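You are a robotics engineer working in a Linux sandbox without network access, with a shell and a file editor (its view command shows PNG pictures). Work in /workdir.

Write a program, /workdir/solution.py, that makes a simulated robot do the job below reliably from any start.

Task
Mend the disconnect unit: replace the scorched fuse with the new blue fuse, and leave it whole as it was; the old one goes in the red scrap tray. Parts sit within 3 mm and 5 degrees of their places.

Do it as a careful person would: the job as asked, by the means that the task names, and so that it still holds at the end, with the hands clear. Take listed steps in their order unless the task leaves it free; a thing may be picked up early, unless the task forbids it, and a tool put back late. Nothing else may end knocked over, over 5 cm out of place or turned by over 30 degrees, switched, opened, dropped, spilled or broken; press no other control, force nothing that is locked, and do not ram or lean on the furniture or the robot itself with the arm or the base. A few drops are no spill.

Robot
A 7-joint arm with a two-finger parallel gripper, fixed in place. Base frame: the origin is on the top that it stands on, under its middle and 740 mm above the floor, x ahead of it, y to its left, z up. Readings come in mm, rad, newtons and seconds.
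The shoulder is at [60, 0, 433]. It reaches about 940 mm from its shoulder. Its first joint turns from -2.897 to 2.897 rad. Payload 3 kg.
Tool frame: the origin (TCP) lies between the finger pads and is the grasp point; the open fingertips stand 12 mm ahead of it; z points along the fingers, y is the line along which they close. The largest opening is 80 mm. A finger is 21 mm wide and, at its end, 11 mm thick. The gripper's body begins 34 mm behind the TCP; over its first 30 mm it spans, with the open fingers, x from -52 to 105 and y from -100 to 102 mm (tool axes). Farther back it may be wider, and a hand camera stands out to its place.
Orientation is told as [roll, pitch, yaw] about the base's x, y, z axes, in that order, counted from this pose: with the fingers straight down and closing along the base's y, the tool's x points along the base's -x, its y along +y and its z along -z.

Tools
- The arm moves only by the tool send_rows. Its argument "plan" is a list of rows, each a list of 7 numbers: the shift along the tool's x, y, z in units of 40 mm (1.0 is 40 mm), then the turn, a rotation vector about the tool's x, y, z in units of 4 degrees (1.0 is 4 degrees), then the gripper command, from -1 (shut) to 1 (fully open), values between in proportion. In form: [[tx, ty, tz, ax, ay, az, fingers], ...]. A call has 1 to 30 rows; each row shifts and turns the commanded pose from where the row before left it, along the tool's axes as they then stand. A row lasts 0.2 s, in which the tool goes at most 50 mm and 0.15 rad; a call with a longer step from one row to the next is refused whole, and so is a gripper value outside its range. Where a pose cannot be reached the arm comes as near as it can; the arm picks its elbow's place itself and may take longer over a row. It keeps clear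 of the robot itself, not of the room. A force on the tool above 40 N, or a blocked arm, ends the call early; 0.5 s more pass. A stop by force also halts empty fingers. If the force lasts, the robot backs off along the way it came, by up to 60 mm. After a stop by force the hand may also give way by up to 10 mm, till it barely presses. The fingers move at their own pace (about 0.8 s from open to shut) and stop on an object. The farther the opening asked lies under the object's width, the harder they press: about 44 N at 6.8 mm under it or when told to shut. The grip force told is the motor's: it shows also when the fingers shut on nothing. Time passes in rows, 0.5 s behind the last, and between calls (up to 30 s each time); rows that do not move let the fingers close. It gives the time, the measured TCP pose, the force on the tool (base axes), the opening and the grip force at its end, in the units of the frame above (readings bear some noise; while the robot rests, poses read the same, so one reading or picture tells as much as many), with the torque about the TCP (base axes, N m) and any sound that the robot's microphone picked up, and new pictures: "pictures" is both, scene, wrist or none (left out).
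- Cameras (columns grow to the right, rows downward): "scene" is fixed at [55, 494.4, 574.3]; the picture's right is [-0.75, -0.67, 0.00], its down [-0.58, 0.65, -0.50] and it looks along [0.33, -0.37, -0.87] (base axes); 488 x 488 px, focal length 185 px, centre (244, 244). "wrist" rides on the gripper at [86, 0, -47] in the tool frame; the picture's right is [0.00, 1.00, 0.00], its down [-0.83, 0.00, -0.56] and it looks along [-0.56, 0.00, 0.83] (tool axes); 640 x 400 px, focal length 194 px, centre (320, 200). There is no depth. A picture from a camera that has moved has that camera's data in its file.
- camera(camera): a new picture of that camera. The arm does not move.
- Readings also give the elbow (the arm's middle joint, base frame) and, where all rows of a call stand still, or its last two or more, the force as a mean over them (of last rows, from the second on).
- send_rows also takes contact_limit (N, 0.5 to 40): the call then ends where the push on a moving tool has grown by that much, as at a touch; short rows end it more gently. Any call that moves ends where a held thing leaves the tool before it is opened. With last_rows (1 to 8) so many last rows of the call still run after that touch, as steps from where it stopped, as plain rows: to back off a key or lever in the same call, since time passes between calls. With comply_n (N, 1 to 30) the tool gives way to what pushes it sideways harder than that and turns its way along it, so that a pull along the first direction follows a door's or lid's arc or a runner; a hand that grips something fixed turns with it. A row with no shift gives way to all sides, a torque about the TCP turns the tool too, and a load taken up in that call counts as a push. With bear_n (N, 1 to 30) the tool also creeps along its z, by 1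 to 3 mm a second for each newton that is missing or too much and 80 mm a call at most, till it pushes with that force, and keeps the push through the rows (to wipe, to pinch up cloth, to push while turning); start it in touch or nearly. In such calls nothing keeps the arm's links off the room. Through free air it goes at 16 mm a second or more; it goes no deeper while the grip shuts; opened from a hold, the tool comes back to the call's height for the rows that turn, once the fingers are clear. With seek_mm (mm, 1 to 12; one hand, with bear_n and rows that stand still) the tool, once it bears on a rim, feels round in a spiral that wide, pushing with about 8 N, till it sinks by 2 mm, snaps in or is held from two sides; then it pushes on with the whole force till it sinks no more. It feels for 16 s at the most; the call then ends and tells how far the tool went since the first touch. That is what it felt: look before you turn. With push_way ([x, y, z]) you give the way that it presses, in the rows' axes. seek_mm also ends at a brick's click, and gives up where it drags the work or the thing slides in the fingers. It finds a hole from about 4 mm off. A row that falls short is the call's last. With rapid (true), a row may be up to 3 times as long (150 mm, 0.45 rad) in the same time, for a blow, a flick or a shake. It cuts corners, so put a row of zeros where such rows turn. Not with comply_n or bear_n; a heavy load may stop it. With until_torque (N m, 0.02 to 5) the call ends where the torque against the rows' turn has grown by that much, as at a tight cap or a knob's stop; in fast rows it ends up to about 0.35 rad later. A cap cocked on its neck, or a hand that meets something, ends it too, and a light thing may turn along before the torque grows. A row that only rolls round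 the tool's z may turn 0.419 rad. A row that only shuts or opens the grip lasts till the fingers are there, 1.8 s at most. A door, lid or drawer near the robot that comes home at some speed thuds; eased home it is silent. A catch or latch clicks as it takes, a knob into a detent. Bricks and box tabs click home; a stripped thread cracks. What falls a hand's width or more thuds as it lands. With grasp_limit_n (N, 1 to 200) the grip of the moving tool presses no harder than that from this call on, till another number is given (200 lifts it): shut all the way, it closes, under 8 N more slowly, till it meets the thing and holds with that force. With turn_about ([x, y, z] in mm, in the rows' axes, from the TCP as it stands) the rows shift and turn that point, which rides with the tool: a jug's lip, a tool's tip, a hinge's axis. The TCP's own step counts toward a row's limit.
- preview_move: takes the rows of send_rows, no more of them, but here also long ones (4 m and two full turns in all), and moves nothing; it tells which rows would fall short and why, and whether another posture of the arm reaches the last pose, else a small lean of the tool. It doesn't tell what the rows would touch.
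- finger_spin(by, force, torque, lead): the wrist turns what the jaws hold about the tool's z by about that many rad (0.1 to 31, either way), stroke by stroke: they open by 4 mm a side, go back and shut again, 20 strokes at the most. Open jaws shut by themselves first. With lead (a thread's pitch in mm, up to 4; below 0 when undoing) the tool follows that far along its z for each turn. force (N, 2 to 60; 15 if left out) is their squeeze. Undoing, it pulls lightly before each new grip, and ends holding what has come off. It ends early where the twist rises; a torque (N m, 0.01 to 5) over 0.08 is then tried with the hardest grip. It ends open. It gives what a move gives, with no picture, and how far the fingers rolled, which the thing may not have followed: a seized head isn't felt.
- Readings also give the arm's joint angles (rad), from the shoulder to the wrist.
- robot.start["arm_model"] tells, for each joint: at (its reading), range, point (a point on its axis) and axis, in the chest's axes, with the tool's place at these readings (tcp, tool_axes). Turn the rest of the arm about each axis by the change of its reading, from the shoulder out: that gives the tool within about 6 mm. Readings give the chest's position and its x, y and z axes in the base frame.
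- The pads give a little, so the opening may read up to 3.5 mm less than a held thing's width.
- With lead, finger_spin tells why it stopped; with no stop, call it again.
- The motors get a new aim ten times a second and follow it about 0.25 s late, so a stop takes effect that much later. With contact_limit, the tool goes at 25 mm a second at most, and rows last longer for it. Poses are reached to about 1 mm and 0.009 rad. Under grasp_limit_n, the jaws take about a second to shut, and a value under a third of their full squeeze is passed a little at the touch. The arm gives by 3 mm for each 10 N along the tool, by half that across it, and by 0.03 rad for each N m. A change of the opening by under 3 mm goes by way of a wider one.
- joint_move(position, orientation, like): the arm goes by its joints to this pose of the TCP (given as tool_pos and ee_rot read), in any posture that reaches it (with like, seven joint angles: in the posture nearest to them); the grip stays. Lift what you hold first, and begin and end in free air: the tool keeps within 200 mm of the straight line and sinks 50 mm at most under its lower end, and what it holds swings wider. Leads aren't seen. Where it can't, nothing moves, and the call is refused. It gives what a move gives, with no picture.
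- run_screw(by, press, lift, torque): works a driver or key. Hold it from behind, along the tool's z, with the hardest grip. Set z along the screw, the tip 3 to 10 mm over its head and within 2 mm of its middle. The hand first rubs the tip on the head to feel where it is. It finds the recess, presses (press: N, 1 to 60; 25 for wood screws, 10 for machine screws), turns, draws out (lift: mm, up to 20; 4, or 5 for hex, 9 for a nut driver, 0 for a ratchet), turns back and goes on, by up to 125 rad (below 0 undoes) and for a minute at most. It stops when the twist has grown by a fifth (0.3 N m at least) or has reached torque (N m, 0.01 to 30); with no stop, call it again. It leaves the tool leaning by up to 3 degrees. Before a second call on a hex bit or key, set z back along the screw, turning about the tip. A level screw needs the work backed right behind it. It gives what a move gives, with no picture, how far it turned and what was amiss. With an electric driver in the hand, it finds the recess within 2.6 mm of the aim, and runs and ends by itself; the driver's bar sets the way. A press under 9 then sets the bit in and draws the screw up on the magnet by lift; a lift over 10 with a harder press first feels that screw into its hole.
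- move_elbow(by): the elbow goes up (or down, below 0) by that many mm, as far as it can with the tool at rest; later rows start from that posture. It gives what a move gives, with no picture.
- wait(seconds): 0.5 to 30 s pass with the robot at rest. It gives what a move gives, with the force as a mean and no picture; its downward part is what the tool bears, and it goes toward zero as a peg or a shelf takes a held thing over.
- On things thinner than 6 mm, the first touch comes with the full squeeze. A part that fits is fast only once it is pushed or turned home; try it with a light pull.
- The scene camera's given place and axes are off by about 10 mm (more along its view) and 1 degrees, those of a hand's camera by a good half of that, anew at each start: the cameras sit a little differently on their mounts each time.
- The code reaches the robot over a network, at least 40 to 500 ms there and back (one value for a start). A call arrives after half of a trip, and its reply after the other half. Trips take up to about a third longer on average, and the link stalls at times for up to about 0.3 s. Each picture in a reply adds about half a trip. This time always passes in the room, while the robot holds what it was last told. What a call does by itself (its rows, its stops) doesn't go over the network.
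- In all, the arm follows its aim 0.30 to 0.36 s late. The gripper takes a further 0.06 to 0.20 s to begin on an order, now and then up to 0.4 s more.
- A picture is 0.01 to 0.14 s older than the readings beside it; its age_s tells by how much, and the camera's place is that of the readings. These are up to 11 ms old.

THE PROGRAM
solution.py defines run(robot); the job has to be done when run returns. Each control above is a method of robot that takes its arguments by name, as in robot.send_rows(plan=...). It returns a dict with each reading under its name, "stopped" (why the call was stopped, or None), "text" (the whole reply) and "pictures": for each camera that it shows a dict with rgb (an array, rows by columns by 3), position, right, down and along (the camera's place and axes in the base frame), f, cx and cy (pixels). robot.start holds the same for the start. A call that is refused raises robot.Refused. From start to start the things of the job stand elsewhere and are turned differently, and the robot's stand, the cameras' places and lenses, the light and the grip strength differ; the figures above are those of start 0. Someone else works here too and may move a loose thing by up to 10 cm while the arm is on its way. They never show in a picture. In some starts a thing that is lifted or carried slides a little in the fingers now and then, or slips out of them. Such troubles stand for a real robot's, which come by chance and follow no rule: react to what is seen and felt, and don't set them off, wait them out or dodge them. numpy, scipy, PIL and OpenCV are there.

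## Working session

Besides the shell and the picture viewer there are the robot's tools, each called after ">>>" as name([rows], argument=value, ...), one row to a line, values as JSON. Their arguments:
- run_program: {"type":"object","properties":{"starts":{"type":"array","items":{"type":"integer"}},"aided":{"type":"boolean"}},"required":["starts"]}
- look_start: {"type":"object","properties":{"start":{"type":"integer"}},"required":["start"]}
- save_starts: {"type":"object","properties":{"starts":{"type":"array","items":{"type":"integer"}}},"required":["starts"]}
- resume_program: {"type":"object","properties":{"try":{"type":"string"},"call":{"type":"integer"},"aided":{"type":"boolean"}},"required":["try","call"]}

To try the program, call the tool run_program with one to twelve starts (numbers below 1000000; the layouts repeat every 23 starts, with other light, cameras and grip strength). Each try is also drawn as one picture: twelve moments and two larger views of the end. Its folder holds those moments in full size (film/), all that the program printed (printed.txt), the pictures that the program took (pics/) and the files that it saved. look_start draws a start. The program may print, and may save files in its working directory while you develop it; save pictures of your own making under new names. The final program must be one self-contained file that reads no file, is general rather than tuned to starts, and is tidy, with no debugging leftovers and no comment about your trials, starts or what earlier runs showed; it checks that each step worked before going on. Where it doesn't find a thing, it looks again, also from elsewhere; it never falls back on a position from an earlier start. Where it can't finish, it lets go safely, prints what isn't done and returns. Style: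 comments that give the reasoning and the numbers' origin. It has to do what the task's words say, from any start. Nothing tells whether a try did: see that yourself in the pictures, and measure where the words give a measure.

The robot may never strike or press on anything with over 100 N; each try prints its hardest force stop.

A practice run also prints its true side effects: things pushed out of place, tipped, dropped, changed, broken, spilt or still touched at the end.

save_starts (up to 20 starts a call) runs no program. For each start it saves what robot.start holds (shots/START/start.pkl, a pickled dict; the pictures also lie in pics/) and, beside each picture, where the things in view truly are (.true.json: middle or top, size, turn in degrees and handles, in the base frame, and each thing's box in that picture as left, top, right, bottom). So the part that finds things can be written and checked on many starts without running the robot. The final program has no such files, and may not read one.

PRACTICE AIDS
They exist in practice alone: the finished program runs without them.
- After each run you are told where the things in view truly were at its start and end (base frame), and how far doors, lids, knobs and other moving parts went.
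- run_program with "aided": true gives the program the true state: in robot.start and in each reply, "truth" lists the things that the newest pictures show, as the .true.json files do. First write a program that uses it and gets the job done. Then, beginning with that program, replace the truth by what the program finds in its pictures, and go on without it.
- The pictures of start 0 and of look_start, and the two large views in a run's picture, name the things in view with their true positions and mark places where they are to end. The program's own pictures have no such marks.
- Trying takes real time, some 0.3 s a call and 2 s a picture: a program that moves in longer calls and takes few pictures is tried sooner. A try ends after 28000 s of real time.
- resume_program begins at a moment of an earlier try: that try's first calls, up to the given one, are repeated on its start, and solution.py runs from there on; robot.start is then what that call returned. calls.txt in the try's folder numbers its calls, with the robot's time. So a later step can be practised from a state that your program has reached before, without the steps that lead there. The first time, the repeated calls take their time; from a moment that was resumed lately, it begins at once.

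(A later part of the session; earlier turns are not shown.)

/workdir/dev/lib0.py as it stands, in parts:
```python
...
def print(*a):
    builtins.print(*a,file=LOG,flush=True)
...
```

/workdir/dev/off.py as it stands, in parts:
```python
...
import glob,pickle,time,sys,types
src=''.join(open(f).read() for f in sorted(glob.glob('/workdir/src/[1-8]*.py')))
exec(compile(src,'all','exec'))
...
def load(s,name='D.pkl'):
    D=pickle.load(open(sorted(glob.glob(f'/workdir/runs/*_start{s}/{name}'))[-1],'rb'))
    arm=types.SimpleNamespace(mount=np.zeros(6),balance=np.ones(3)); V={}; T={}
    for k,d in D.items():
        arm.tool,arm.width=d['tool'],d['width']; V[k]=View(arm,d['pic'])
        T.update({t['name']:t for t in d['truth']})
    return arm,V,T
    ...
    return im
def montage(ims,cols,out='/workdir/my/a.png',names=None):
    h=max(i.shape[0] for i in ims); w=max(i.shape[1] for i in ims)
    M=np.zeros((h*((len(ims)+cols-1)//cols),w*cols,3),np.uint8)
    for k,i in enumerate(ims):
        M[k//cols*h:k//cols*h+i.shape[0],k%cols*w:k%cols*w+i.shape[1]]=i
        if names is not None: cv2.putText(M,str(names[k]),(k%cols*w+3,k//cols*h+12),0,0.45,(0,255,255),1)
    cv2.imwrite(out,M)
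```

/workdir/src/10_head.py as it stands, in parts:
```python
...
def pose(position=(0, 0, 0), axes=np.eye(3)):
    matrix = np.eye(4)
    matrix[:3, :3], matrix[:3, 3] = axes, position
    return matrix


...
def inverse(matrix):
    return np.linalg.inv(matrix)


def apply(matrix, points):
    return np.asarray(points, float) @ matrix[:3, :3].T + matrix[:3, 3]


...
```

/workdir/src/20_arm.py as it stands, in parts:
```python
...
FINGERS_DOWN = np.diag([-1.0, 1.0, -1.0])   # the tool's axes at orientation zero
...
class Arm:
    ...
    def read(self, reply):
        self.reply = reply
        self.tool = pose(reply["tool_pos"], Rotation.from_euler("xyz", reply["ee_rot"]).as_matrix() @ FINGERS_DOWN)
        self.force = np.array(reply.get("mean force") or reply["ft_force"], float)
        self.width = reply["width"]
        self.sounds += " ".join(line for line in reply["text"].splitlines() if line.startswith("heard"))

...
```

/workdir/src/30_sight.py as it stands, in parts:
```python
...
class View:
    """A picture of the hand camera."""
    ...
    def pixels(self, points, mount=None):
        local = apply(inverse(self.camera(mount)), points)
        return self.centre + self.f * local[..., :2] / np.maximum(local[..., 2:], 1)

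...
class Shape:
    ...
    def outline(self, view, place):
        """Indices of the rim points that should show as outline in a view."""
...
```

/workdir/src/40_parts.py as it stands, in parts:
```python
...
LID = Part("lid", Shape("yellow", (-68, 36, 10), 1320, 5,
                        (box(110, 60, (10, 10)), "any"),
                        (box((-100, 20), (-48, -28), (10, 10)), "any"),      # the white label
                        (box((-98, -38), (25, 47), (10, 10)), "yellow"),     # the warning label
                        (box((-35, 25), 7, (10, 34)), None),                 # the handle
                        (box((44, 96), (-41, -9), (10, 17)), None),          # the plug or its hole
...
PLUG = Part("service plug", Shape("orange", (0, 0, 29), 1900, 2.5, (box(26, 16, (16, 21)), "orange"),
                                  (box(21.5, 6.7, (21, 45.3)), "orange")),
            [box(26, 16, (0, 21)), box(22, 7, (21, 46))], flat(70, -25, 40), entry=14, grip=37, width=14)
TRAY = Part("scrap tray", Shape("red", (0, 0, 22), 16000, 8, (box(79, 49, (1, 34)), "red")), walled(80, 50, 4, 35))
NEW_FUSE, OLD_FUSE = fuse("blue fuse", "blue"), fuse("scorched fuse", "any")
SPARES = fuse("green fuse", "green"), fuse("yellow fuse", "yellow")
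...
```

View /workdir/runs/013_start0/film.png

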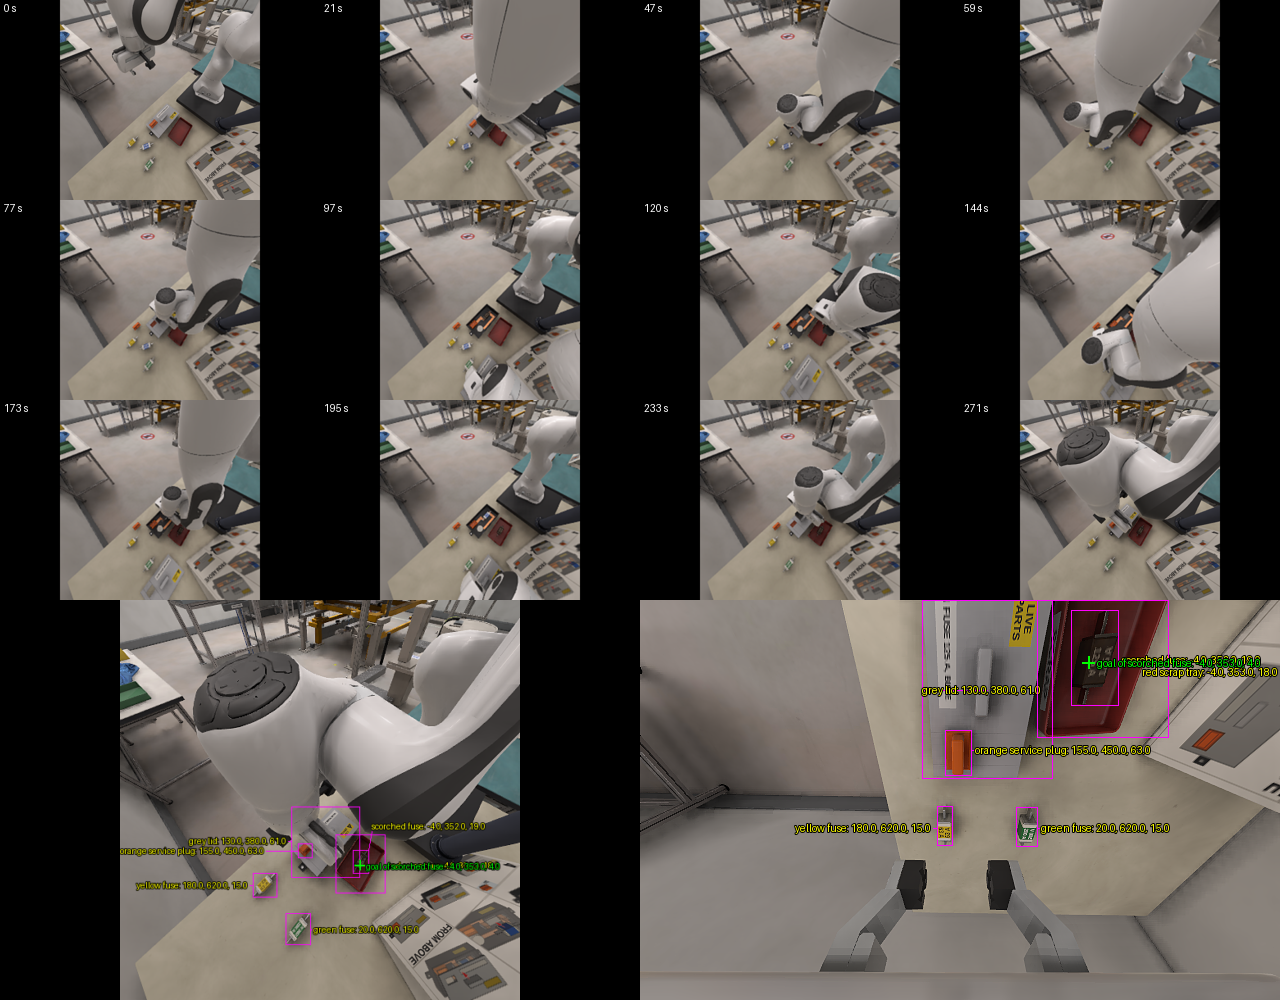

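>>> run_program(starts=[1,2,3,4,5,6,7,8], aided=true)

```text
start 1: the program crashed; ended at 547 s after 288 calls; force stops 12, the hardest at 58 N; side effects: du fuse is still touched; disconnect leaflet is still touched; picture: runs/014_start1/film.png
truly, at the start (base frame, mm): blue fuse middle [374.0, 443.0, 15.0], turned -98.0 degrees; grey lid middle [431.0, 247.0, 61.0], turned 45.0 degrees; orange service plug middle [499.0, 279.0, 63.0], turned 45.0 degrees; red scrap tray top [244.0, 239.0, 4.0], turned 46.0 degrees; red scrap tray middle [244.0, 239.0, 18.0], turned 46.0 degrees
truly, at the end (base frame, mm): blue fuse middle [296.0, 383.0, 59.0], turned -44.0 degrees; grey lid middle [410.0, 606.0, 17.0], turned 15.0 degrees; orange service plug middle [553.0, 408.0, 23.0], turned 44.0 degrees; scorched fuse middle [256.0, 253.0, 19.0], turned 45.0 degrees; red scrap tray top [244.0, 239.0, 4.0], turned 46.0 degrees; red scrap tray middle [244.0, 239.0, 18.0], turned 46.0 degrees; green fuse middle [523.0, 495.0, 15.0], turned 45.0 degrees; leaflet middle [46.0, 475.0, 133.0], turned 51.0 degrees; yellow fuse middle [636.0, 382.0, 15.0], turned 45.0 degrees
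Stopped: the blue fuse does not snap in.  Not done: fit the blue fuse; put the lid back; put the service plug back.
Traceback (most recent call last):
  File "solution.py", line 1057, in run
    try: _run(robot)
         ~~~~^^^^^^^
  File "solution.py", line 1000, in run
    job.withdraw()
    ~~~~~~~~~~~~^^
  File "solution.py", line 1036, in g
    pre=getattr(self,'in_hand',None); r=f(self,*a,**k)
                                        ~^^^^^^^^^^^^^
  File "solution.py", line 980, in withdraw
    self.park()
    ~~~~~~~~~^^
  File "solution.py", line 1036, in g
    pre=getattr(self,'in_hand',None); r=f(self,*a,**k)
                                        ~^^^^^^^^^^^^^
  File "solution.py", line 903, in park
    raise Trouble(f"the {part.name} can't be put down")
<run_path>.Trouble: the blue fuse can't be put down

start 2: the program ran to its end; ended at 353 s after 182 calls; force stops 0; side effects: none; picture: runs/014_start2/film.png
truly, at the start (base frame, mm): blue fuse middle [586.0, 445.0, 15.0], turned 47.0 degrees; grey lid middle [431.0, 247.0, 61.0], turned 45.0 degrees; orange service plug middle [499.0, 279.0, 63.0], turned 45.0 degrees; red scrap tray top [296.0, 340.0, 4.0], turned 25.0 degrees; red scrap tray middle [296.0, 340.0, 18.0], turned 25.0 degrees; leaflet middle [113.0, 448.0, 133.0], turned 44.0 degrees; green fuse middle [523.0, 495.0, 15.0], turned 45.0 degrees; yellow fuse middle [636.0, 382.0, 15.0], turned 45.0 degrees
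truly, at the end (base frame, mm): grey lid middle [431.0, 247.0, 61.0], turned 45.0 degrees; orange service plug middle [499.0, 279.0, 63.0], turned 45.0 degrees; scorched fuse middle [296.0, 340.0, 19.0], turned 25.0 degrees; red scrap tray top [296.0, 340.0, 4.0], turned 25.0 degrees; yellow fuse middle [636.0, 382.0, 15.0], turned 45.0 degrees; green fuse middle [523.0, 495.0, 15.0], turned 45.0 degrees; red scrap tray middle [296.0, 340.0, 18.0], turned 25.0 degrees; leaflet middle [113.0, 448.0, 133.0], turned 44.0 degrees

start 3: the program ran to its end; ended at 537 s after 264 calls; force stops 11, the hardest at 70 N; side effects: none; picture: runs/014_start3/film.png
truly, at the start (base frame, mm): blue fuse middle [195.0, 715.0, 15.0], turned -3.0 degrees; grey lid middle [230.0, 480.0, 61.0], turned 90.0 degrees; orange service plug middle [255.0, 550.0, 63.0], turned 90.0 degrees; red scrap tray top [83.0, 374.0, 4.0], turned 98.0 degrees; leaflet middle [-144.0, 497.0, 133.0], turned 103.0 degrees; red scrap tray middle [83.0, 374.0, 18.0], turned 98.0 degrees; green fuse middle [120.0, 720.0, 15.0], turned 90.0 degrees
truly, at the end (base frame, mm): blue fuse middle [329.0, 208.0, 15.0], turned -90.0 degrees; grey lid middle [33.0, 600.0, 17.0], turned 105.0 degrees; orange service plug middle [338.0, 577.0, 23.0], turned 90.0 degrees; scorched fuse middle [83.0, 374.0, 19.0], turned 98.0 degrees; red scrap tray top [83.0, 374.0, 4.0], turned 98.0 degrees; red scrap tray middle [83.0, 374.0, 18.0], turned 98.0 degrees
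the blue fuse slipped out of the fingers; trying again
Stopped: the blue fuse does not snap in.  Not done: fit the blue fuse; put the lid back; put the service plug back.

start 4: the program crashed; ended at 362 s after 181 calls; force stops 14, the hardest at 62 N; side effects: du fuse is still touched; picture: runs/014_start4/film.png
truly, at the start (base frame, mm): blue fuse middle [399.0, 274.0, 15.0], turned -13.0 degrees; grey lid middle [467.0, 71.0, 61.0], turned 45.0 degrees; orange service plug middle [534.0, 102.0, 63.0], turned 45.0 degrees; red scrap tray top [301.0, 171.0, 4.0], turned 43.0 degrees
truly, at the end (base frame, mm): blue fuse middle [645.0, 94.0, 72.0], turned -137.0 degrees; grey lid middle [318.0, -177.0, 17.0], turned 45.0 degrees; orange service plug middle [586.0, 232.0, 23.0], turned 45.0 degrees; scorched fuse middle [299.0, 170.0, 19.0], turned 43.0 degrees; red scrap tray top [301.0, 171.0, 4.0], turned 43.0 degrees; yellow fuse middle [675.0, 208.0, 15.0], turned 45.0 degrees; green fuse middle [562.0, 319.0, 15.0], turned 45.0 degrees; red scrap tray middle [301.0, 171.0, 18.0], turned 43.0 degrees
Stopped: the blue fuse does not snap in.  Not done: fit the blue fuse; put the lid back; put the service plug back.
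Traceback (most recent call last):
  File "solution.py", line 1057, in run
    try: _run(robot)
         ~~~~^^^^^^^
  File "solution.py", line 1000, in run
    job.withdraw()
    ~~~~~~~~~~~~^^
  File "solution.py", line 1036, in g
    pre=getattr(self,'in_hand',None); r=f(self,*a,**k)
                                        ~^^^^^^^^^^^^^
  File "solution.py", line 980, in withdraw
    self.park()
    ~~~~~~~~~^^
  File "solution.py", line 1036, in g
    pre=getattr(self,'in_hand',None); r=f(self,*a,**k)
                                        ~^^^^^^^^^^^^^
  File "solution.py", line 903, in park
    raise Trouble(f"the {part.name} can't be put down")
<run_path>.Trouble: the blue fuse can't be put down

start 5: the program ran to its end; ended at 483 s after 262 calls; force stops 0; side effects: none; picture: runs/014_start5/film.png
truly, at the start (base frame, mm): blue fuse middle [329.0, 545.0, 15.0], turned -66.0 degrees; grey lid middle [361.0, 318.0, 61.0], turned 45.0 degrees; orange service plug middle [428.0, 350.0, 63.0], turned 45.0 degrees; red scrap tray top [240.0, 431.0, 4.0], turned 39.0 degrees; leaflet middle [118.0, 614.0, 133.0], turned 34.0 degrees; red scrap tray middle [240.0, 431.0, 18.0], turned 39.0 degrees
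truly, at the end (base frame, mm): blue fuse middle [427.0, 208.0, 15.0], turned -43.0 degrees; grey lid middle [7.0, 333.0, 17.0], turned 15.0 degrees; orange service plug middle [481.0, 479.0, 23.0], turned 45.0 degrees; scorched fuse middle [240.0, 430.0, 19.0], turned 39.0 degrees; red scrap tray top [240.0, 431.0, 4.0], turned 39.0 degrees; yellow fuse middle [566.0, 452.0, 15.0], turned 45.0 degrees; red scrap tray middle [240.0, 431.0, 18.0], turned 39.0 degrees
Stopped: the blue fuse does not snap in.  Not done: fit the blue fuse; put the lid back; put the service plug back.

start 6: the program ran to its end; ended at 202 s after 50 calls; force stops 0; side effects: none; picture: runs/014_start6/film.png
truly, at the start (base frame, mm): blue fuse middle [372.0, 359.0, 15.0], turned -41.0 degrees; grey lid middle [431.0, 177.0, 61.0], turned 45.0 degrees; orange service plug middle [499.0, 209.0, 63.0], turned 45.0 degrees; red scrap tray top [229.0, 182.0, 4.0], turned 33.0 degrees; yellow fuse middle [636.0, 311.0, 15.0], turned 45.0 degrees; red scrap tray middle [229.0, 182.0, 18.0], turned 33.0 degrees
truly, at the end (base frame, mm): blue fuse middle [372.0, 359.0, 15.0], turned -41.0 degrees; grey lid middle [468.0, 525.0, 17.0], turned 45.0 degrees; orange service plug middle [552.0, 339.0, 23.0], turned 45.0 degrees; scorched fuse middle [367.0, 159.0, 24.0], turned 57.0 degrees; red scrap tray top [229.0, 182.0, 4.0], turned 33.0 degrees; yellow fuse middle [636.0, 311.0, 15.0], turned 45.0 degrees; green fuse middle [523.0, 424.0, 15.0], turned 45.0 degrees; red scrap tray middle [229.0, 182.0, 18.0], turned 33.0 degrees
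the scorched fuse slipped out of the fingers; trying again
Stopped: the scorched fuse is nowhere to be seen.  Not done: scrap the scorched fuse; fit the blue fuse; put the lid back; put the service plug back.

start 7: the program crashed; ended at 579 s after 305 calls; force stops 20, the hardest at 60 N; side effects: du fuse is still touched; picture: runs/014_start7/film.png
truly, at the start (base frame, mm): blue fuse middle [399.0, 371.0, 15.0], turned -23.0 degrees; grey lid middle [467.0, 212.0, 61.0], turned 45.0 degrees; orange service plug middle [534.0, 244.0, 63.0], turned 45.0 degrees; red scrap tray top [270.0, 241.0, 4.0], turned 42.0 degrees; red scrap tray middle [270.0, 241.0, 18.0], turned 42.0 degrees; yellow fuse middle [672.0, 346.0, 15.0], turned 45.0 degrees
truly, at the end (base frame, mm): blue fuse middle [531.0, 90.0, 73.0], turned 138.0 degrees; grey lid middle [346.0, -30.0, 17.0], turned 45.0 degrees; orange service plug middle [588.0, 374.0, 23.0], turned 45.0 degrees; scorched fuse middle [269.0, 242.0, 19.0], turned 42.0 degrees; red scrap tray top [270.0, 241.0, 4.0], turned 42.0 degrees; yellow fuse middle [672.0, 346.0, 15.0], turned 45.0 degrees; red scrap tray middle [270.0, 241.0, 18.0], turned 42.0 degrees; green fuse middle [559.0, 460.0, 15.0], turned 45.0 degrees
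Stopped: the blue fuse does not snap in.  Not done: fit the blue fuse; put the lid back; put the service plug back.
Traceback (most recent call last):
  File "solution.py", line 1057, in run
    try: _run(robot)
         ~~~~^^^^^^^
  File "solution.py", line 1000, in run
    job.withdraw()
    ~~~~~~~~~~~~^^
  File "solution.py", line 1036, in g
    pre=getattr(self,'in_hand',None); r=f(self,*a,**k)
                                        ~^^^^^^^^^^^^^
  File "solution.py", line 980, in withdraw
    self.park()
    ~~~~~~~~~^^
  File "solution.py", line 1036, in g
    pre=getattr(self,'in_hand',None); r=f(self,*a,**k)
                                        ~^^^^^^^^^^^^^
  File "solution.py", line 903, in park
    raise Trouble(f"the {part.name} can't be put down")
<run_path>.Trouble: the blue fuse can't be put down

start 8: the program crashed; ended at 383 s after 204 calls; force stops 12, the hardest at 65 N; side effects: du fuse is still touched; picture: runs/014_start8/film.png
truly, at the start (base frame, mm): blue fuse middle [481.0, 389.0, 15.0], turned -53.0 degrees; grey lid middle [502.0, 177.0, 61.0], turned 45.0 degrees; orange service plug middle [569.0, 208.0, 63.0], turned 45.0 degrees; red scrap tray top [332.0, 297.0, 4.0], turned 34.0 degrees; red scrap tray middle [332.0, 297.0, 18.0], turned 34.0 degrees; yellow fuse middle [707.0, 311.0, 15.0], turned 45.0 degrees; green fuse middle [594.0, 424.0, 15.0], turned 45.0 degrees
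truly, at the end (base frame, mm): blue fuse middle [557.0, 66.0, 79.0], turned -45.0 degrees; grey lid middle [352.0, -69.0, 17.0], turned 45.0 degrees; orange service plug middle [620.0, 343.0, 23.0], turned 44.0 degrees; scorched fuse middle [330.0, 296.0, 19.0], turned 34.0 degrees; red scrap tray top [332.0, 297.0, 4.0], turned 34.0 degrees; yellow fuse middle [707.0, 311.0, 15.0], turned 45.0 degrees; red scrap tray middle [332.0, 297.0, 18.0], turned 34.0 degrees; green fuse middle [594.0, 424.0, 15.0], turned 45.0 degrees
Stopped: the blue fuse does not snap in.  Not done: fit the blue fuse; put the lid back; put the service plug back.
Traceback (most recent call last):
  File "solution.py", line 1057, in run
    try: _run(robot)
         ~~~~^^^^^^^
  File "solution.py", line 1000, in run
    job.withdraw()
    ~~~~~~~~~~~~^^
  File "solution.py", line 1036, in g
    pre=getattr(self,'in_hand',None); r=f(self,*a,**k)
                                        ~^^^^^^^^^^^^^
  File "solution.py", line 980, in withdraw
    self.park()
    ~~~~~~~~~^^
  File "solution.py", line 1036, in g
    pre=getattr(self,'in_hand',None); r=f(self,*a,**k)
                                        ~^^^^^^^^^^^^^
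  File "solution.py", line 903, in park
    raise Trouble(f"the {part.name} can't be put down")
<run_path>.Trouble: the blue fuse can't be put down
```

```bash
cd /workdir && for s in 1 4; do echo == $s; awk '/take blue fuse/{f=1} f' runs/014_start$s/log.txt | cut -c1-210 | head -40; done
```

```text
== 1
 154.1 c47   take blue fuse
 157.7 c48     sight blue fuse
 157.7 c48       view 19 q5 0.28 miss [-0.8 -0.1  0.4 -0.1  0.3 -0.2]
 157.7 c48       -> True [  97.2  178.5    0.    -0.    -0.  -143.4] truth-est [-0.6  0.1  0. ] yaw 0.4
 161.0 c49     view 20 q5 0.31 miss [-0.7  0.5 -0.1 -0.1  0.4 -0.1]
 172.8 c53     check_hold
 172.8 c53       view 21 q5 0.30 miss [ 0.   1.1  0.2  0.1  0.1 -0.2]
 172.8 c53       -> change [-4.6 -0.3  2.   0.1  1.5 -1.5] hold [ 7.9 -0.3  2.2  0.   1.7 -1.5] truth-est [ 4.8  0.8 -1.9] yaw 1.8 w 25.3
 172.8 c53   seat
 176.9 c54     check_hold
 176.9 c54       view 22 q5 0.61 miss [ 0.1  0.3 -0.2  0.1  0.3 -0.2]
 176.9 c54       -> change [-2.1 -0.3  0.6 -0.   1.2 -0.4] hold [ 5.7 -0.6  2.9  0.   2.8 -1.9] truth-est [ 7.   0.6 -2.6] yaw 2.3 w 25.3
 180.2 c55     check_hold
 180.2 c55       view 23 q5 0.61 miss [ 0.2 -0.3 -1.3 -0.1  0.  -0.2]
 180.2 c55       -> change [ 16.2   0.2   0.6  -0.2 -14.8   0.4] hold [ 21.9  -0.9   2.7  -0.4 -11.9  -1.5] truth-est [-6.1  0.6 -0.8] yaw 1.4 w 25.3
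 183.2 c56     press
 184.7 c57       ! stopped in row 3: the force on the tool changed by as much as was asked; the commanded pose now lies on the ro [] F [ 4.4 -1.3  0.6] w 25.3 z 52.6
 203.3 c70       -> False short [ 2.1  0.9 11.8] F [ 3.1  -3.23 17.71]
 206.9 c72     check_hold
 206.9 c72       view 24 q5 0.50 miss [ 1.1 -0.7 -0.8  0.3 -0.1  0.5]
 206.9 c72       -> change [ 16.3   0.5   3.3  -0.2 -23.    0.2] hold [ 37.2  -0.8   9.2  -0.9 -34.9  -1.2] truth-est [-16.2   0.2   4.5] yaw 1.1 w 25.3
 210.2 c73     press
 211.6 c74       ! stopped in row 3: the force on the tool changed by as much as was asked; the commanded pose now lies on the ro [] F [-0.3 -0.6  0.4] w 25.3 z 61.2
 227.4 c85       -> False short [-1.   2.3 12. ] F [-1.99 -3.23 14.49]
 230.8 c87     check_hold
 230.8 c87       view 25 q5 0.27 miss [ 0.8  0.3  0.1 -0.1  0.1 -0.3]
 230.8 c87       -> change [  3.7   0.1  17.6  -0.  -20.1   0.4] hold [ 30.2  -0.4  25.8  -1.2 -55.   -0.7] truth-est [-17.5   0.2  -6.4] yaw 1.6 w 25.4
 233.9 c88     press
 235.4 c89       ! stopped in row 3: the force on the tool changed by as much as was asked; the commanded pose now lies on the ro [] F [-0.6 -0.8  5.7] w 25.5 z 58.4
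 261.1 c107      ! stopped in row 1: the force on the tool passed its limit at 41 N (the readings are from after the stop); the c [] F [-0.6 -1.9  4.1] w 25.5 z 56.3
 291.0 c128      -> False short [ 2.3  0.7 14.4] F [-9.48 -7.65 37.24]
 294.7 c130    check_hold
 294.7 c130      view 26 q5 0.18 miss [ 0.1 -0.5 -4.8 -0.6 -1.3 -0.5]
 294.7 c130      -> change [ 0.2  0.1  0.1  0.  -7.7  0.1] hold [ 30.2  -0.3  26.   -1.3 -62.8  -0.6] truth-est [-12.4   0.1  -1.3] yaw 1.3 w 25.5
 297.8 c131    press
 299.2 c132      ! stopped in row 3: the force on the tool passed its limit at 47 N (the readings are from after the stop); the c [] F [-2.6 -1.   8.2] w 25.5 z 62.6
 330.3 c154      ! stopped in row 1: the force on the tool passed its limit at 44 N (the readings are from after the stop); the c [] F [-3.3 -0.4  8.4] w 25.5 z 59.2
 358.9 c174      ! stopped in row 1: the force on the tool passed its limit at 41 N (the readings are from after the stop); the c [] F [-0.4 -0.4 -0.7] w 25.5 z 56.3
 370.2 c182      -> False short [ 2.7  0.7 13.8] F [-1.8 -3.  15.1]
 373.9 c184    ! stopped in row 3: the force on the tool changed by as much as was asked; the commanded pose now lies on the ro [] F [ 0.49 -7.23 24.82] w 25.5 z 64.1
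== 4
 146.9 c47   take blue fuse
 153.2 c48     sight blue fuse
 153.2 c48       view 19 q5 1.03 miss [ 0.6 -0.6  0.6 -0.3 -0.2 -0.1]
 153.2 c48       -> True [ 97.  191.2   0.    0.    0.  -57.2] truth-est [-0.7 -0.2  0. ] yaw -0.9
 156.3 c49     view 20 q5 1.22 miss [-0.4 -0.1 -0.6 -0.3 -0.2 -0.2]
 167.1 c53     check_hold
 167.1 c53       view 21 q5 1.13 miss [-0.8 -1.5  1.3 -0.2  0.1 -0.2]
 167.1 c53       -> change [  8.   -0.4   7.5   0.1 -20.3   0. ] hold [  7.4  -0.4   9.7   0.1 -20.5   0. ] truth-est [-4.5 -0.  -5.1] yaw -0.0 w 25.7
 167.1 c53   seat
 173.1 c54     check_hold
 173.1 c54       view 22 q5 1.08 miss [-0.8  0.1  0.8 -0.1  0.1 -0.3]
 173.1 c54       -> change [ 0.7 -0.   0.9 -0.  -1.9 -0. ] hold [  7.7  -0.5  10.8   0.  -22.4  -0. ] truth-est [-4.9  1.  -6.7] yaw 0.7 w 25.7
 176.1 c55     check_hold
 176.1 c55       view 23 q5 1.12 miss [-1.1 -0.4 -0.7  0.2 -0.2  0.2]
 176.1 c55       -> change [  7.5   0.    1.2   0.  -14.4  -0.1] hold [ 14.2  -0.4  14.7   0.  -36.8  -0.1] truth-est [-10.6   0.7  -7.6] yaw 0.0 w 25.7
 178.8 c56     press
 180.4 c57       ! stopped in row 5: the force on the tool changed by as much as was asked; the commanded pose now lies on the ro [] F [3.5 1.8 1.8] w 25.7 z 46.5
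 199.0 c72       -> False short [ 1.9  1.2 15.3] F [ 1.31  4.26 25.44]
 202.1 c74     check_hold
 202.1 c74       view 24 q5 0.87 miss [ 1.9  0.1 -0.2 -0.2  0.3  0. ]
 202.1 c74       -> change [  1.2  -0.3  16.5   0.  -17.9   0.1] hold [  5.3  -0.7  28.6   0.  -54.7  -0.1] truth-est [-12.3   0.6 -20.2] yaw -0.0 w 25.7
 203.8 c75     ! stopped in row 5: the force on the tool passed its limit at 43 N (the readings are from after the stop); the c [] F [-1.6  2.8  5.7] w 25.7 z 48.2
 203.8 c75     press
 204.6 c76       ! stopped in row 1: the force on the tool changed by as much as was asked; the commanded pose now lies on the ro [] F [-0.4 -1.1 -1.3] w 25.7 z 48.2
 223.4 c91       -> False short [ 4.6  3.3 29.8] F [-2.88  0.27 22.84]
 224.9 c92     ! stopped in row 5: the force on the tool passed its limit at 41 N (the readings are from after the stop); the c [] F [ 2.2 -2.7  0.3] w 25.7 z 48.8
 226.0 c93     ! stopped in row 2: the force on the tool changed by as much as was asked; the commanded pose now lies on the ro [] F [ 0.  -0.7  1. ] w 25.7 z 49.2
 226.0 c93     check_hold
 226.0 c93       view 25 q5 0.74 miss [-0.  0.  0. -0. -0. -0.]
 226.0 c93       -> change [ 1.4  0.1  6.5 -0.  -5.1  0. ] hold [  0.8  -0.6  33.5  -0.  -59.8  -0.1] truth-est [-14.3   0.3 -25.5] yaw 0.7 w 25.7
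 228.1 c94     ! stopped in row 4: the force on the tool passed its limit at 44 N (the readings are from after the stop); the c [] F [ 0.  -1.1  0.5] w 25.7 z 51.0
 228.1 c94     press
 229.5 c95       ! stopped in row 4: the force on the tool changed by as much as was asked; the commanded pose now lies on the ro [] F [0.4 2.  3.6] w 25.7 z 51.3
 243.3 c106      -> False short [ 4.4  2.9 39.9] F [-6.73 -1.2  20.04]
 244.6 c107    ! stopped in row 4: the force on the tool passed its limit at 53 N (the readings are from after the stop); the c [] F [-0.8  0.1  2.3] w 25.7 z 51.8
 245.8 c108    ! stopped in row 2: the force on the tool changed by as much as was asked; the commanded pose now lies on the ro [] F [-0.1 -0.2 -0.3] w 25.7 z 51.8
 245.8 c108    check_hold
 245.8 c108      view 26 q5 0.67 miss [-0.  0. -0. -0. -0. -0.]
 245.8 c108      -> change [  3.8   0.  -13.8   0.1  -7.7  -0.9] hold [ 14.6  -0.6  29.8   0.5 -67.5  -0.8] truth-est [-16.7   0.3  -9.3] yaw 1.9 w 25.7
 247.9 c109    ! stopped in row 5: the force on the tool passed its limit at 45 N (the readings are from after the stop); the c [] F [-2.4  2.5 -1.9] w 25.7 z 57.0
```

```bash
cd /workdir && cat dev/off.py && cat > dev/v.py <<'E'
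# helpers for v###.pkl views of dev runs
import pickle,glob,sys,os,numpy as np,cv2
exec(''.join(open(f).read() for f in sorted(glob.glob('/workdir/src/[1-8]*.py'))))
np.set_printoptions(precision=2,suppress=True,linewidth=200)
class A: pass
PARTS={p.name:p for p in (LID,PLUG,TRAY,NEW_FUSE,OLD_FUSE)+SPARES}
NAMES={'lid':'grey lid','service plug':'orange service plug','scrap tray':'red scrap tray'}
def lv(path):
    d=pickle.load(open(path,'rb')); a=A(); a.tool,a.width,a.mount=d['tool'],d['width'],d['mount']
    v=View(a,d['pic']); v.d=d; v.path=path; return v
def L(run,n): return lv(f'/workdir/runs/{run}/v{n:03d}.pkl')
def tr(v,part):
    for t in v.d['truth']:
        if t['name']==NAMES.get(part.name,part.name): return t
def dd(a,b):
    d=inverse(a)@b; return np.r_[d[:3,3],Rotation.from_matrix(d[:3,:3]).as_rotvec(degrees=True)].round(1)
def crop(v,box=(220,130,420,330),s=3,over=()):
    x0,y0,x1,y1=box
    im=cv2.resize(v.rgb.astype(np.uint8)[y0:y1,x0:x1],None,fx=s,fy=s,interpolation=cv2.INTER_CUBIC)
    for shape,place,col in over:
        idx=shape.outline(v,place)
        for p in (v.pixels(apply(place,shape.points[idx]))-(x0,y0))*s: cv2.circle(im,(int(p[0]),int(p[1])),1,col,-1)
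    return im
def mont(ims,cols,out='/workdir/my/a.png',labels=None):
    h=max(i.shape[0] for i in ims); w=max(i.shape[1] for i in ims); rows=-(-len(ims)//cols)
    M=np.zeros((rows*h,cols*w,3),np.uint8)
    for k,i in enumerate(ims):
        i=np.ascontiguousarray(i)
        if labels: cv2.putText(i,str(labels[k]),(3,14),0,0.45,(255,255,0),1)
        M[k//cols*h:k//cols*h+i.shape[0],k%cols*w:k%cols*w+i.shape[1]]=i
    cv2.imwrite(out,M[...,::-1])
E
cat > /tmp/t.py <<'E'
exec(open('/workdir/dev/v.py').read())
ims=[];lab=[]
for run,n in (('013_start0',21),('014_start1',21),('014_start1',23),('014_start4',21),('014_start4',22),('014_start4',23)):
    v=L(run,n); t=tr(v,NEW_FUSE); 
    loc=apply(inverse(v.tool),t['centre']); print(run,n,loc,t)
    ims.append(crop(v,(240,90,400,250),3,[(NEW_FUSE.shape,v.tool@pose(loc+(0,0,15),FINGERS_DOWN),(0,255,0))])); lab.append(f'{run} {n}')
mont(ims,3,labels=lab)
E
python /tmp/t.py
```

```text
# offline harness
import glob,pickle,time,sys,types
src=''.join(open(f).read() for f in sorted(glob.glob('/workdir/src/[1-8]*.py')))
exec(compile(src,'all','exec'))
np.set_printoptions(precision=2,suppress=True,linewidth=200)
def load(s,name='D.pkl'):
    D=pickle.load(open(sorted(glob.glob(f'/workdir/runs/*_start{s}/{name}'))[-1],'rb'))
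    arm=types.SimpleNamespace(mount=np.zeros(6),balance=np.ones(3)); V={}; T={}
    for k,d in D.items():
        arm.tool,arm.width=d['tool'],d['width']; V[k]=View(arm,d['pic'])
        T.update({t['name']:t for t in d['truth']})
    return arm,V,T
def tpose(t,z): return flat(*t['centre'][:2],z,np.radians(t['yaw']))
def diff(a,b):
    d=inverse(a)@b; return np.r_[d[:3,3],Rotation.from_matrix(d[:3,:3]).as_rotvec(degrees=True)]
def draw(view,shape,place,sc=3,reach=2,pad=20):
    im=cv2.resize(np.clip(view.rgb[...,::-1],0,255).astype(np.uint8),None,fx=sc,fy=sc,interpolation=cv2.INTER_CUBIC)
    P,at,n,ok=shape.edges(view,place,reach); uv=view.pixels(apply(place,shape.points[shape.outline(view,place)]))
    for p in at: cv2.circle(im,tuple((p*sc-.5).round().astype(int).tolist()),1,(255,0,255),-1)
    for p in uv: cv2.circle(im,tuple((p*sc-.5).round().astype(int).tolist()),1,(0,255,0),-1)
    if pad and len(uv):
        lo=np.maximum((uv.min(0)-pad)*sc,0).astype(int); hi=((uv.max(0)+pad)*sc).astype(int); im=im[lo[1]:hi[1],lo[0]:hi[0]]
    return im
def montage(ims,cols,out='/workdir/my/a.png',names=None):
    h=max(i.shape[0] for i in ims); w=max(i.shape[1] for i in ims)
    M=np.zeros((h*((len(ims)+cols-1)//cols),w*cols,3),np.uint8)
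    for k,i in enumerate(ims):
        M[k//cols*h:k//cols*h+i.shape[0],k%cols*w:k%cols*w+i.shape[1]]=i
        if names is not None: cv2.putText(M,str(names[k]),(k%cols*w+3,k//cols*h+12),0,0.45,(0,255,255),1)
    cv2.imwrite(out,M)
013_start0 21 [0.34 0.05 6.7 ] {'name': 'blue fuse', 'centre': [96.0, 571.0, 79.0], 'size': [90.0, 26.0, 30.0], 'yaw': -116.0, 'tilt': 0, 'foot_top_z': [64.0, 94.0]}
014_start1 21 [-13.06   0.32   6.86] {'name': 'blue fuse', 'centre': [373.0, 443.0, 80.0], 'size': [90.0, 26.0, 30.0], 'yaw': -98.0, 'tilt': 0, 'foot_top_z': [65.0, 95.0]}
014_start1 23 [-12.99  -0.06   6.74] {'name': 'blue fuse', 'centre': [407.0, 224.0, 46.0], 'size': [90.0, 26.0, 30.0], 'yaw': -133.0, 'tilt': 3, 'foot_top_z': [29.0, 63.0]}
014_start4 21 [ 0.29 -0.47  4.6 ] {'name': 'blue fuse', 'centre': [400.0, 276.0, 82.0], 'size': [90.0, 26.0, 30.0], 'yaw': -12.0, 'tilt': 0, 'foot_top_z': [67.0, 97.0]}
014_start4 22 [-0.01  0.49  5.45] {'name': 'blue fuse', 'centre': [435.0, 40.0, 78.0], 'size': [90.0, 26.0, 30.0], 'yaw': -134.0, 'tilt': 20, 'foot_top_z': [49.0, 108.0]}
014_start4 23 [-1.24  0.25  7.7 ] {'name': 'blue fuse', 'centre': [436.0, 40.0, 38.0], 'size': [90.0, 26.0, 30.0], 'yaw': -135.0, 'tilt': 21, 'foot_top_z': [8.0, 69.0]}
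```

View /workdir/my/a.png

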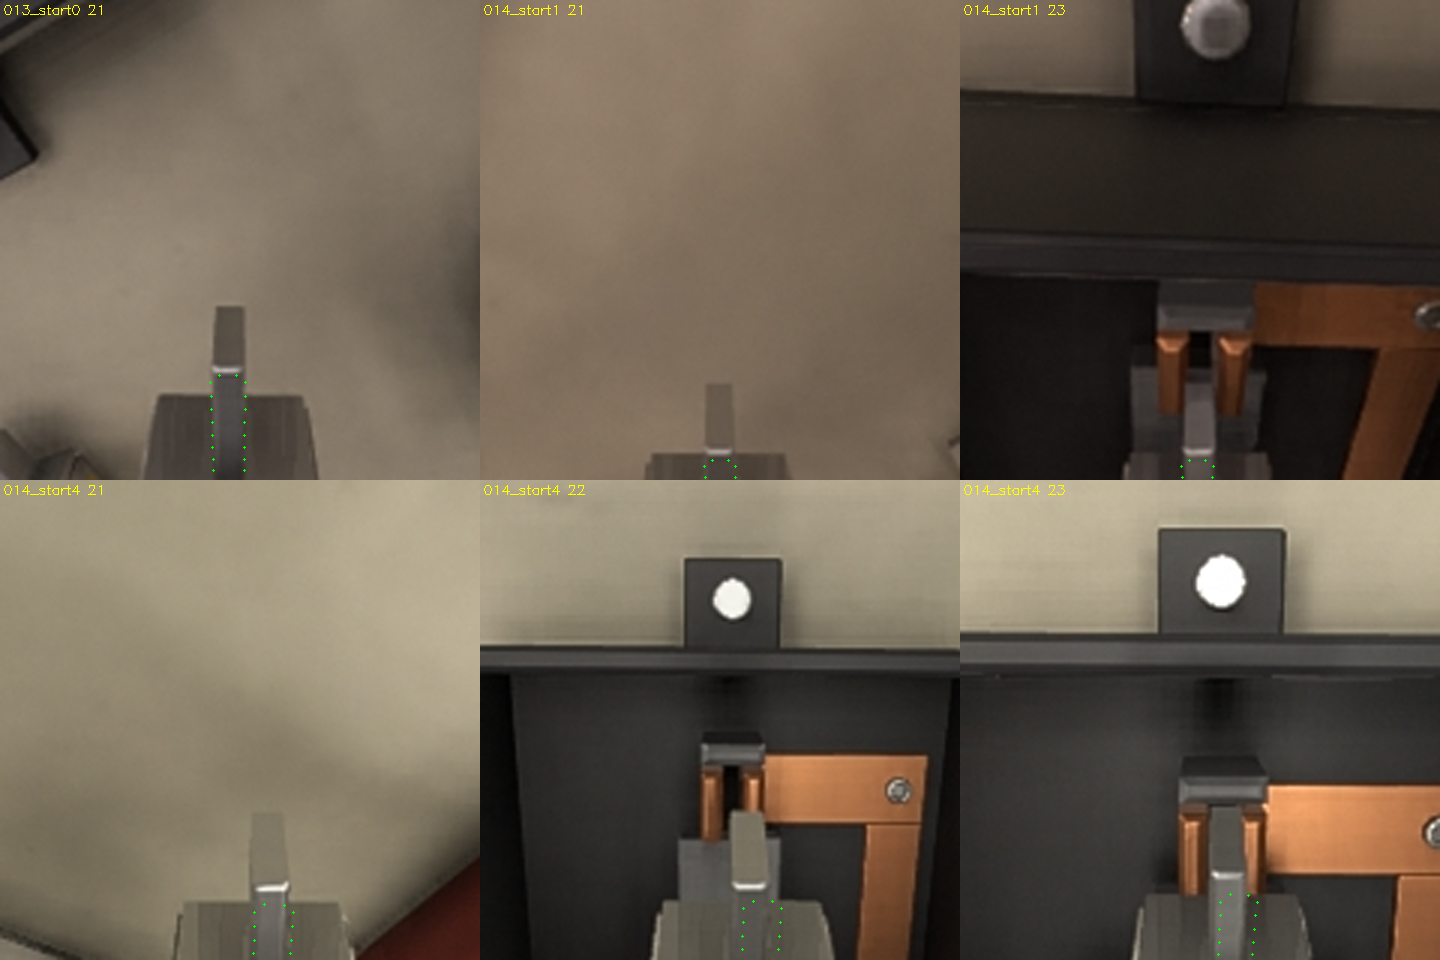

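```bash
cd /workdir && sed -i 's/(240,90,400,250)/(240,180,400,350)/' /tmp/t.py && python /tmp/t.py >/dev/null
```

```text
(no output)
```

View /workdir/my/a.png

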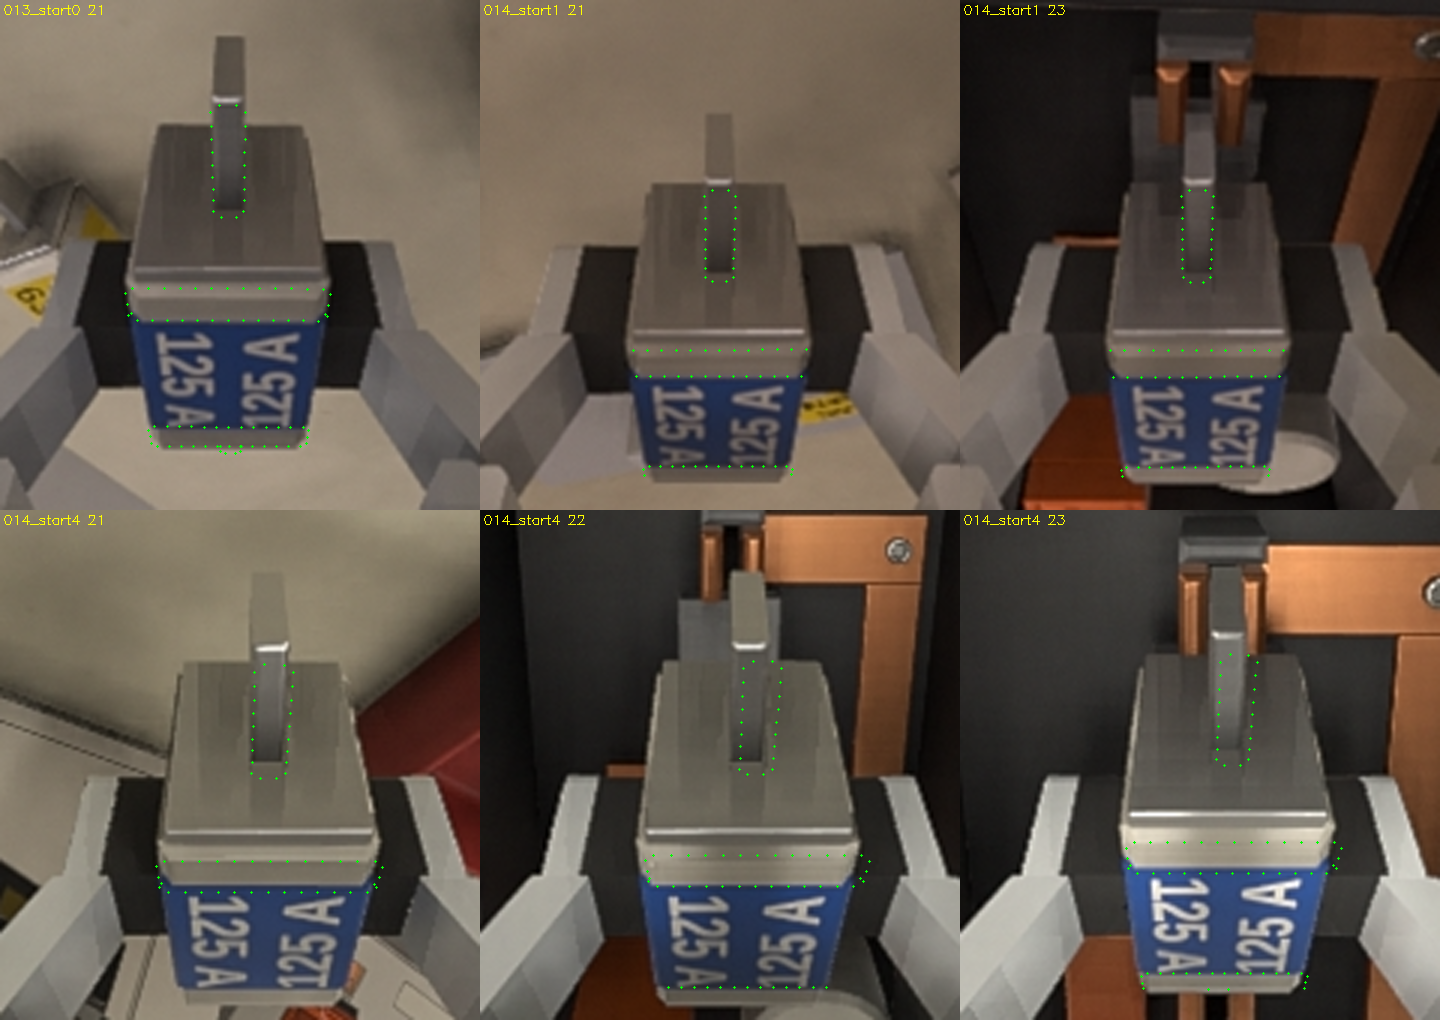

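```bash
cd /workdir && cat > /tmp/t.py <<'E'
exec(open('/workdir/dev/v.py').read())
for run in sorted(glob.glob('/workdir/runs/014_*')):
    print(run[-10:]); last=None; line=''
    for f in sorted(glob.glob(run+'/v*.pkl')):
        v=lv(f); h=v.d['held']
        if not h: continue
        t=tr(v,PARTS[h])
        if h!=last: line+='\n   '+h+':'; last=h
        if t is None: line+=' ?'; continue
        loc=apply(inverse(v.tool),t['centre']); tl=np.degrees(np.arccos(-v.tool[2,2]))
        line+=f" {f[-7:-4]}({loc[0]:.0f},{loc[2]:.0f};{t['tilt']}/{tl:.0f})"
    print(line[1:])
E
python /tmp/t.py; grep -n -A14 "take scorched" runs/014_start6/log.txt | cut -c1-200 | head -30
```

```text
014_start1
   service plug: 009(0,14;0/0) 010(0,20;1/1)
   lid: 013(-1,9;0/0) 014(-0,9;0/0)
   scorched fuse: 016(0,7;0/0) 017(0,6;0/0) 018(0,7;0/0)
   blue fuse: 021(-13,7;0/0) 022(-13,7;1/1) 023(-13,7;3/3) 024(-13,6;11/12) 025(-13,6;32/35) 026(-12,1;30/54) 027(-12,1;37/60) 028(-12,2;37/61) 029(-13,1;35/58) 030(-13,1;30/53) 031(-12,1;11/34) 032(-13,1;8/31) 033(-12,1;7/30)
014_start2
   service plug: 009(1,15;0/0) 010(1,15;2/2)
   lid: 013(-2,8;0/0) 014(-1,9;0/0)
   scorched fuse: 016(-0,6;0/0) 017(-1,7;0/0) 018(-0,6;0/0)
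   blue fuse: 021(-1,8;0/0) 022(-1,8;1/1) 023(-1,8;1/2) 024(-1,6;10/1)
   lid: 027(-1,10;0/0) 028(-1,10;0/1) 029(-1,10;0/1)
   service plug: 032(1,13;0/0) 033(1,14;3/3) 034(2,13;2/2)
014_start3
   service plug: 009(-0,14;0/0) 010(-0,14;3/3)
   lid: 013(-0,9;0/0) 014(1,8;0/0)
   scorched fuse: 016(-0,7;0/0) 017(0,8;1/1) 018(0,8;1/1)
   blue fuse: 026(0,7;0/0) 027(-0,10;20/20) 028(-1,10;22/22) 029(-0,9;22/28) 030(-2,9;25/44) 031(-2,8;41/60) 032(-2,8;47/66) 033(-0,8;17/30) 034(-0,7;31/46) 035(-0,8;32/48) 036(-0,7;20/42) 037(0,7;11/33) 038(-4,13;5/31)
014_start4
   service plug: 009(-0,14;0/0) 010(-0,18;2/2)
   lid: 013(-1,9;0/0) 014(-1,8;0/0)
   scorched fuse: 016(1,7;0/0) 017(0,7;6/6) 018(0,7;0/0)
   blue fuse: 021(0,5;0/0) 022(-0,5;20/21) 023(-1,8;21/22) 024(-2,6;24/37) 025(-3,6;28/45) 026(-3,5;31/48) 027(-3,6;40/57) 028(-3,5;41/58) 029(-3,5;41/58) 030(-3,6;46/63) 031(-3,5;55/72) 032(-3,5;50/67) 033(-6,8;43/61)
014_start5
   service plug: 009(0,15;0/0) 010(-0,14;1/1)
   lid: 013(0,9;0/0) 014(0,8;0/0)
   scorched fuse: 016(-1,8;0/0) 017(-1,8;0/0) 018(-0,8;0/0)
   blue fuse: 021(-2,6;0/0) 022(-2,7;1/1) 023(-2,7;21/21) 024(-2,6;22/22) 025(-2,7;22/22) 026(-2,7;19/18) 027(-1,4;17/31) 028(-1,5;18/31) 029(-1,5;9/23) 030(-1,5;9/23) 031(-1,5;9/22)
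014_start6
   service plug: 009(-0,15;0/1) 010(0,14;0/1)
   lid: 013(0,8;0/0) 014(0,9;0/0)
014_start7
   service plug: 009(0,14;0/0) 010(-0,13;2/2)
   lid: 013(1,9;0/0) 014(1,9;0/0)
   scorched fuse: 016(0,6;0/0) 017(0,6;0/0) 018(0,6;0/0)
   blue fuse: 021(0,6;0/0) 022(-1,6;22/22) 023(-0,7;23/24) 024(-2,5;24/39) 025(-2,5;29/46) 026(-2,5;31/47) 027(-1,5;25/41) 028(-1,5;31/46) 029(-2,5;22/39) 030(-2,5;18/36) 031(-1,5;35/53) 032(-1,5;36/54) 033(-2,5;28/45)
014_start8
   service plug: 009(-1,15;0/0) 010(-1,14;1/1)
   lid: 013(0,10;0/0) 014(0,11;0/0)
   scorched fuse: 016(1,8;0/0) 017(1,7;0/1) 018(1,7;0/1)
   blue fuse: 021(0,7;0/0) 022(0,6;22/22) 023(0,6;23/23) 024(-1,5;23/32) 025(-0,6;31/46) 026(-0,5;39/54) 027(0,6;47/61) 028(-0,5;44/59) 029(-1,6;12/27) 030(-0,6;30/44) 031(-1,6;18/32) 032(-6,5;21/49) 033(-6,5;9/37)
47: 105.4 c33   take scorched fuse
48- 111.9 c35     view 15 q5 0.87 miss [ 0.9  1.3  2.8 -0.  -0.2 -0.1]
49- 119.8 c38     ! None ['heard: pop'] F [ 0.2  0.8 -0.6] w 25.6 z 58.0
50- 122.0 c39     EXC Lost('the scorched fuse slipped out of the fingers')
51: 125.0 c40   take scorched fuse
52- 125.0 c40     survey
53- 128.9 c41       view 16 q5 -0.15 miss [ 1.1  0.   1.9 -0.5  0.1 -0.1]
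54- 133.5 c42       view 17 q5 0.20 miss [ 1.   0.5  2.6 -0.1 -0.2 -0. ]
55- 136.5 c43       view 18 q5 -0.22 miss [ 1.4  0.   2.  -0.  -0.2 -0. ]
56- 136.5 c43       -> 
57-            service plug [198.6  29.    0.    0.9] truth-est [ 1.4  0.2 -0. ] yaw -0.9 
58-            yellow fuse [ 239.3  -50.     0.  -180. ] truth-est [-0.4 -0.   0. ] yaw -0.0 
59-            scrap tray [-140.4  147.7    0.   167.7] truth-est [-1.2  0.8  0.5] yaw 0.3 
60-            green fuse [ 239.   109.4    0.  -179. ] truth-est [-0.6 -0.4  0. ] yaw -1.0 
61-            lid [272.1 220.6   0.    0. ] truth-est [ 0.1 -0.5  0. ] yaw -0.0 
62-            blue fuse [ 85.7 170.6   0.  -86.4] truth-est [0.  1.2 0. ] yaw 0.4
63- 136.5 c43     survey
64- 154.7 c44       view 19 q5 -0.15 miss [ 0.2 -0.8  2.  -0.2 -0.   0. ]
65- 159.4 c45       view 20 q5 0.01 miss [ 1.5 -0.9  1.  -0.  -0.2 -0. ]
```

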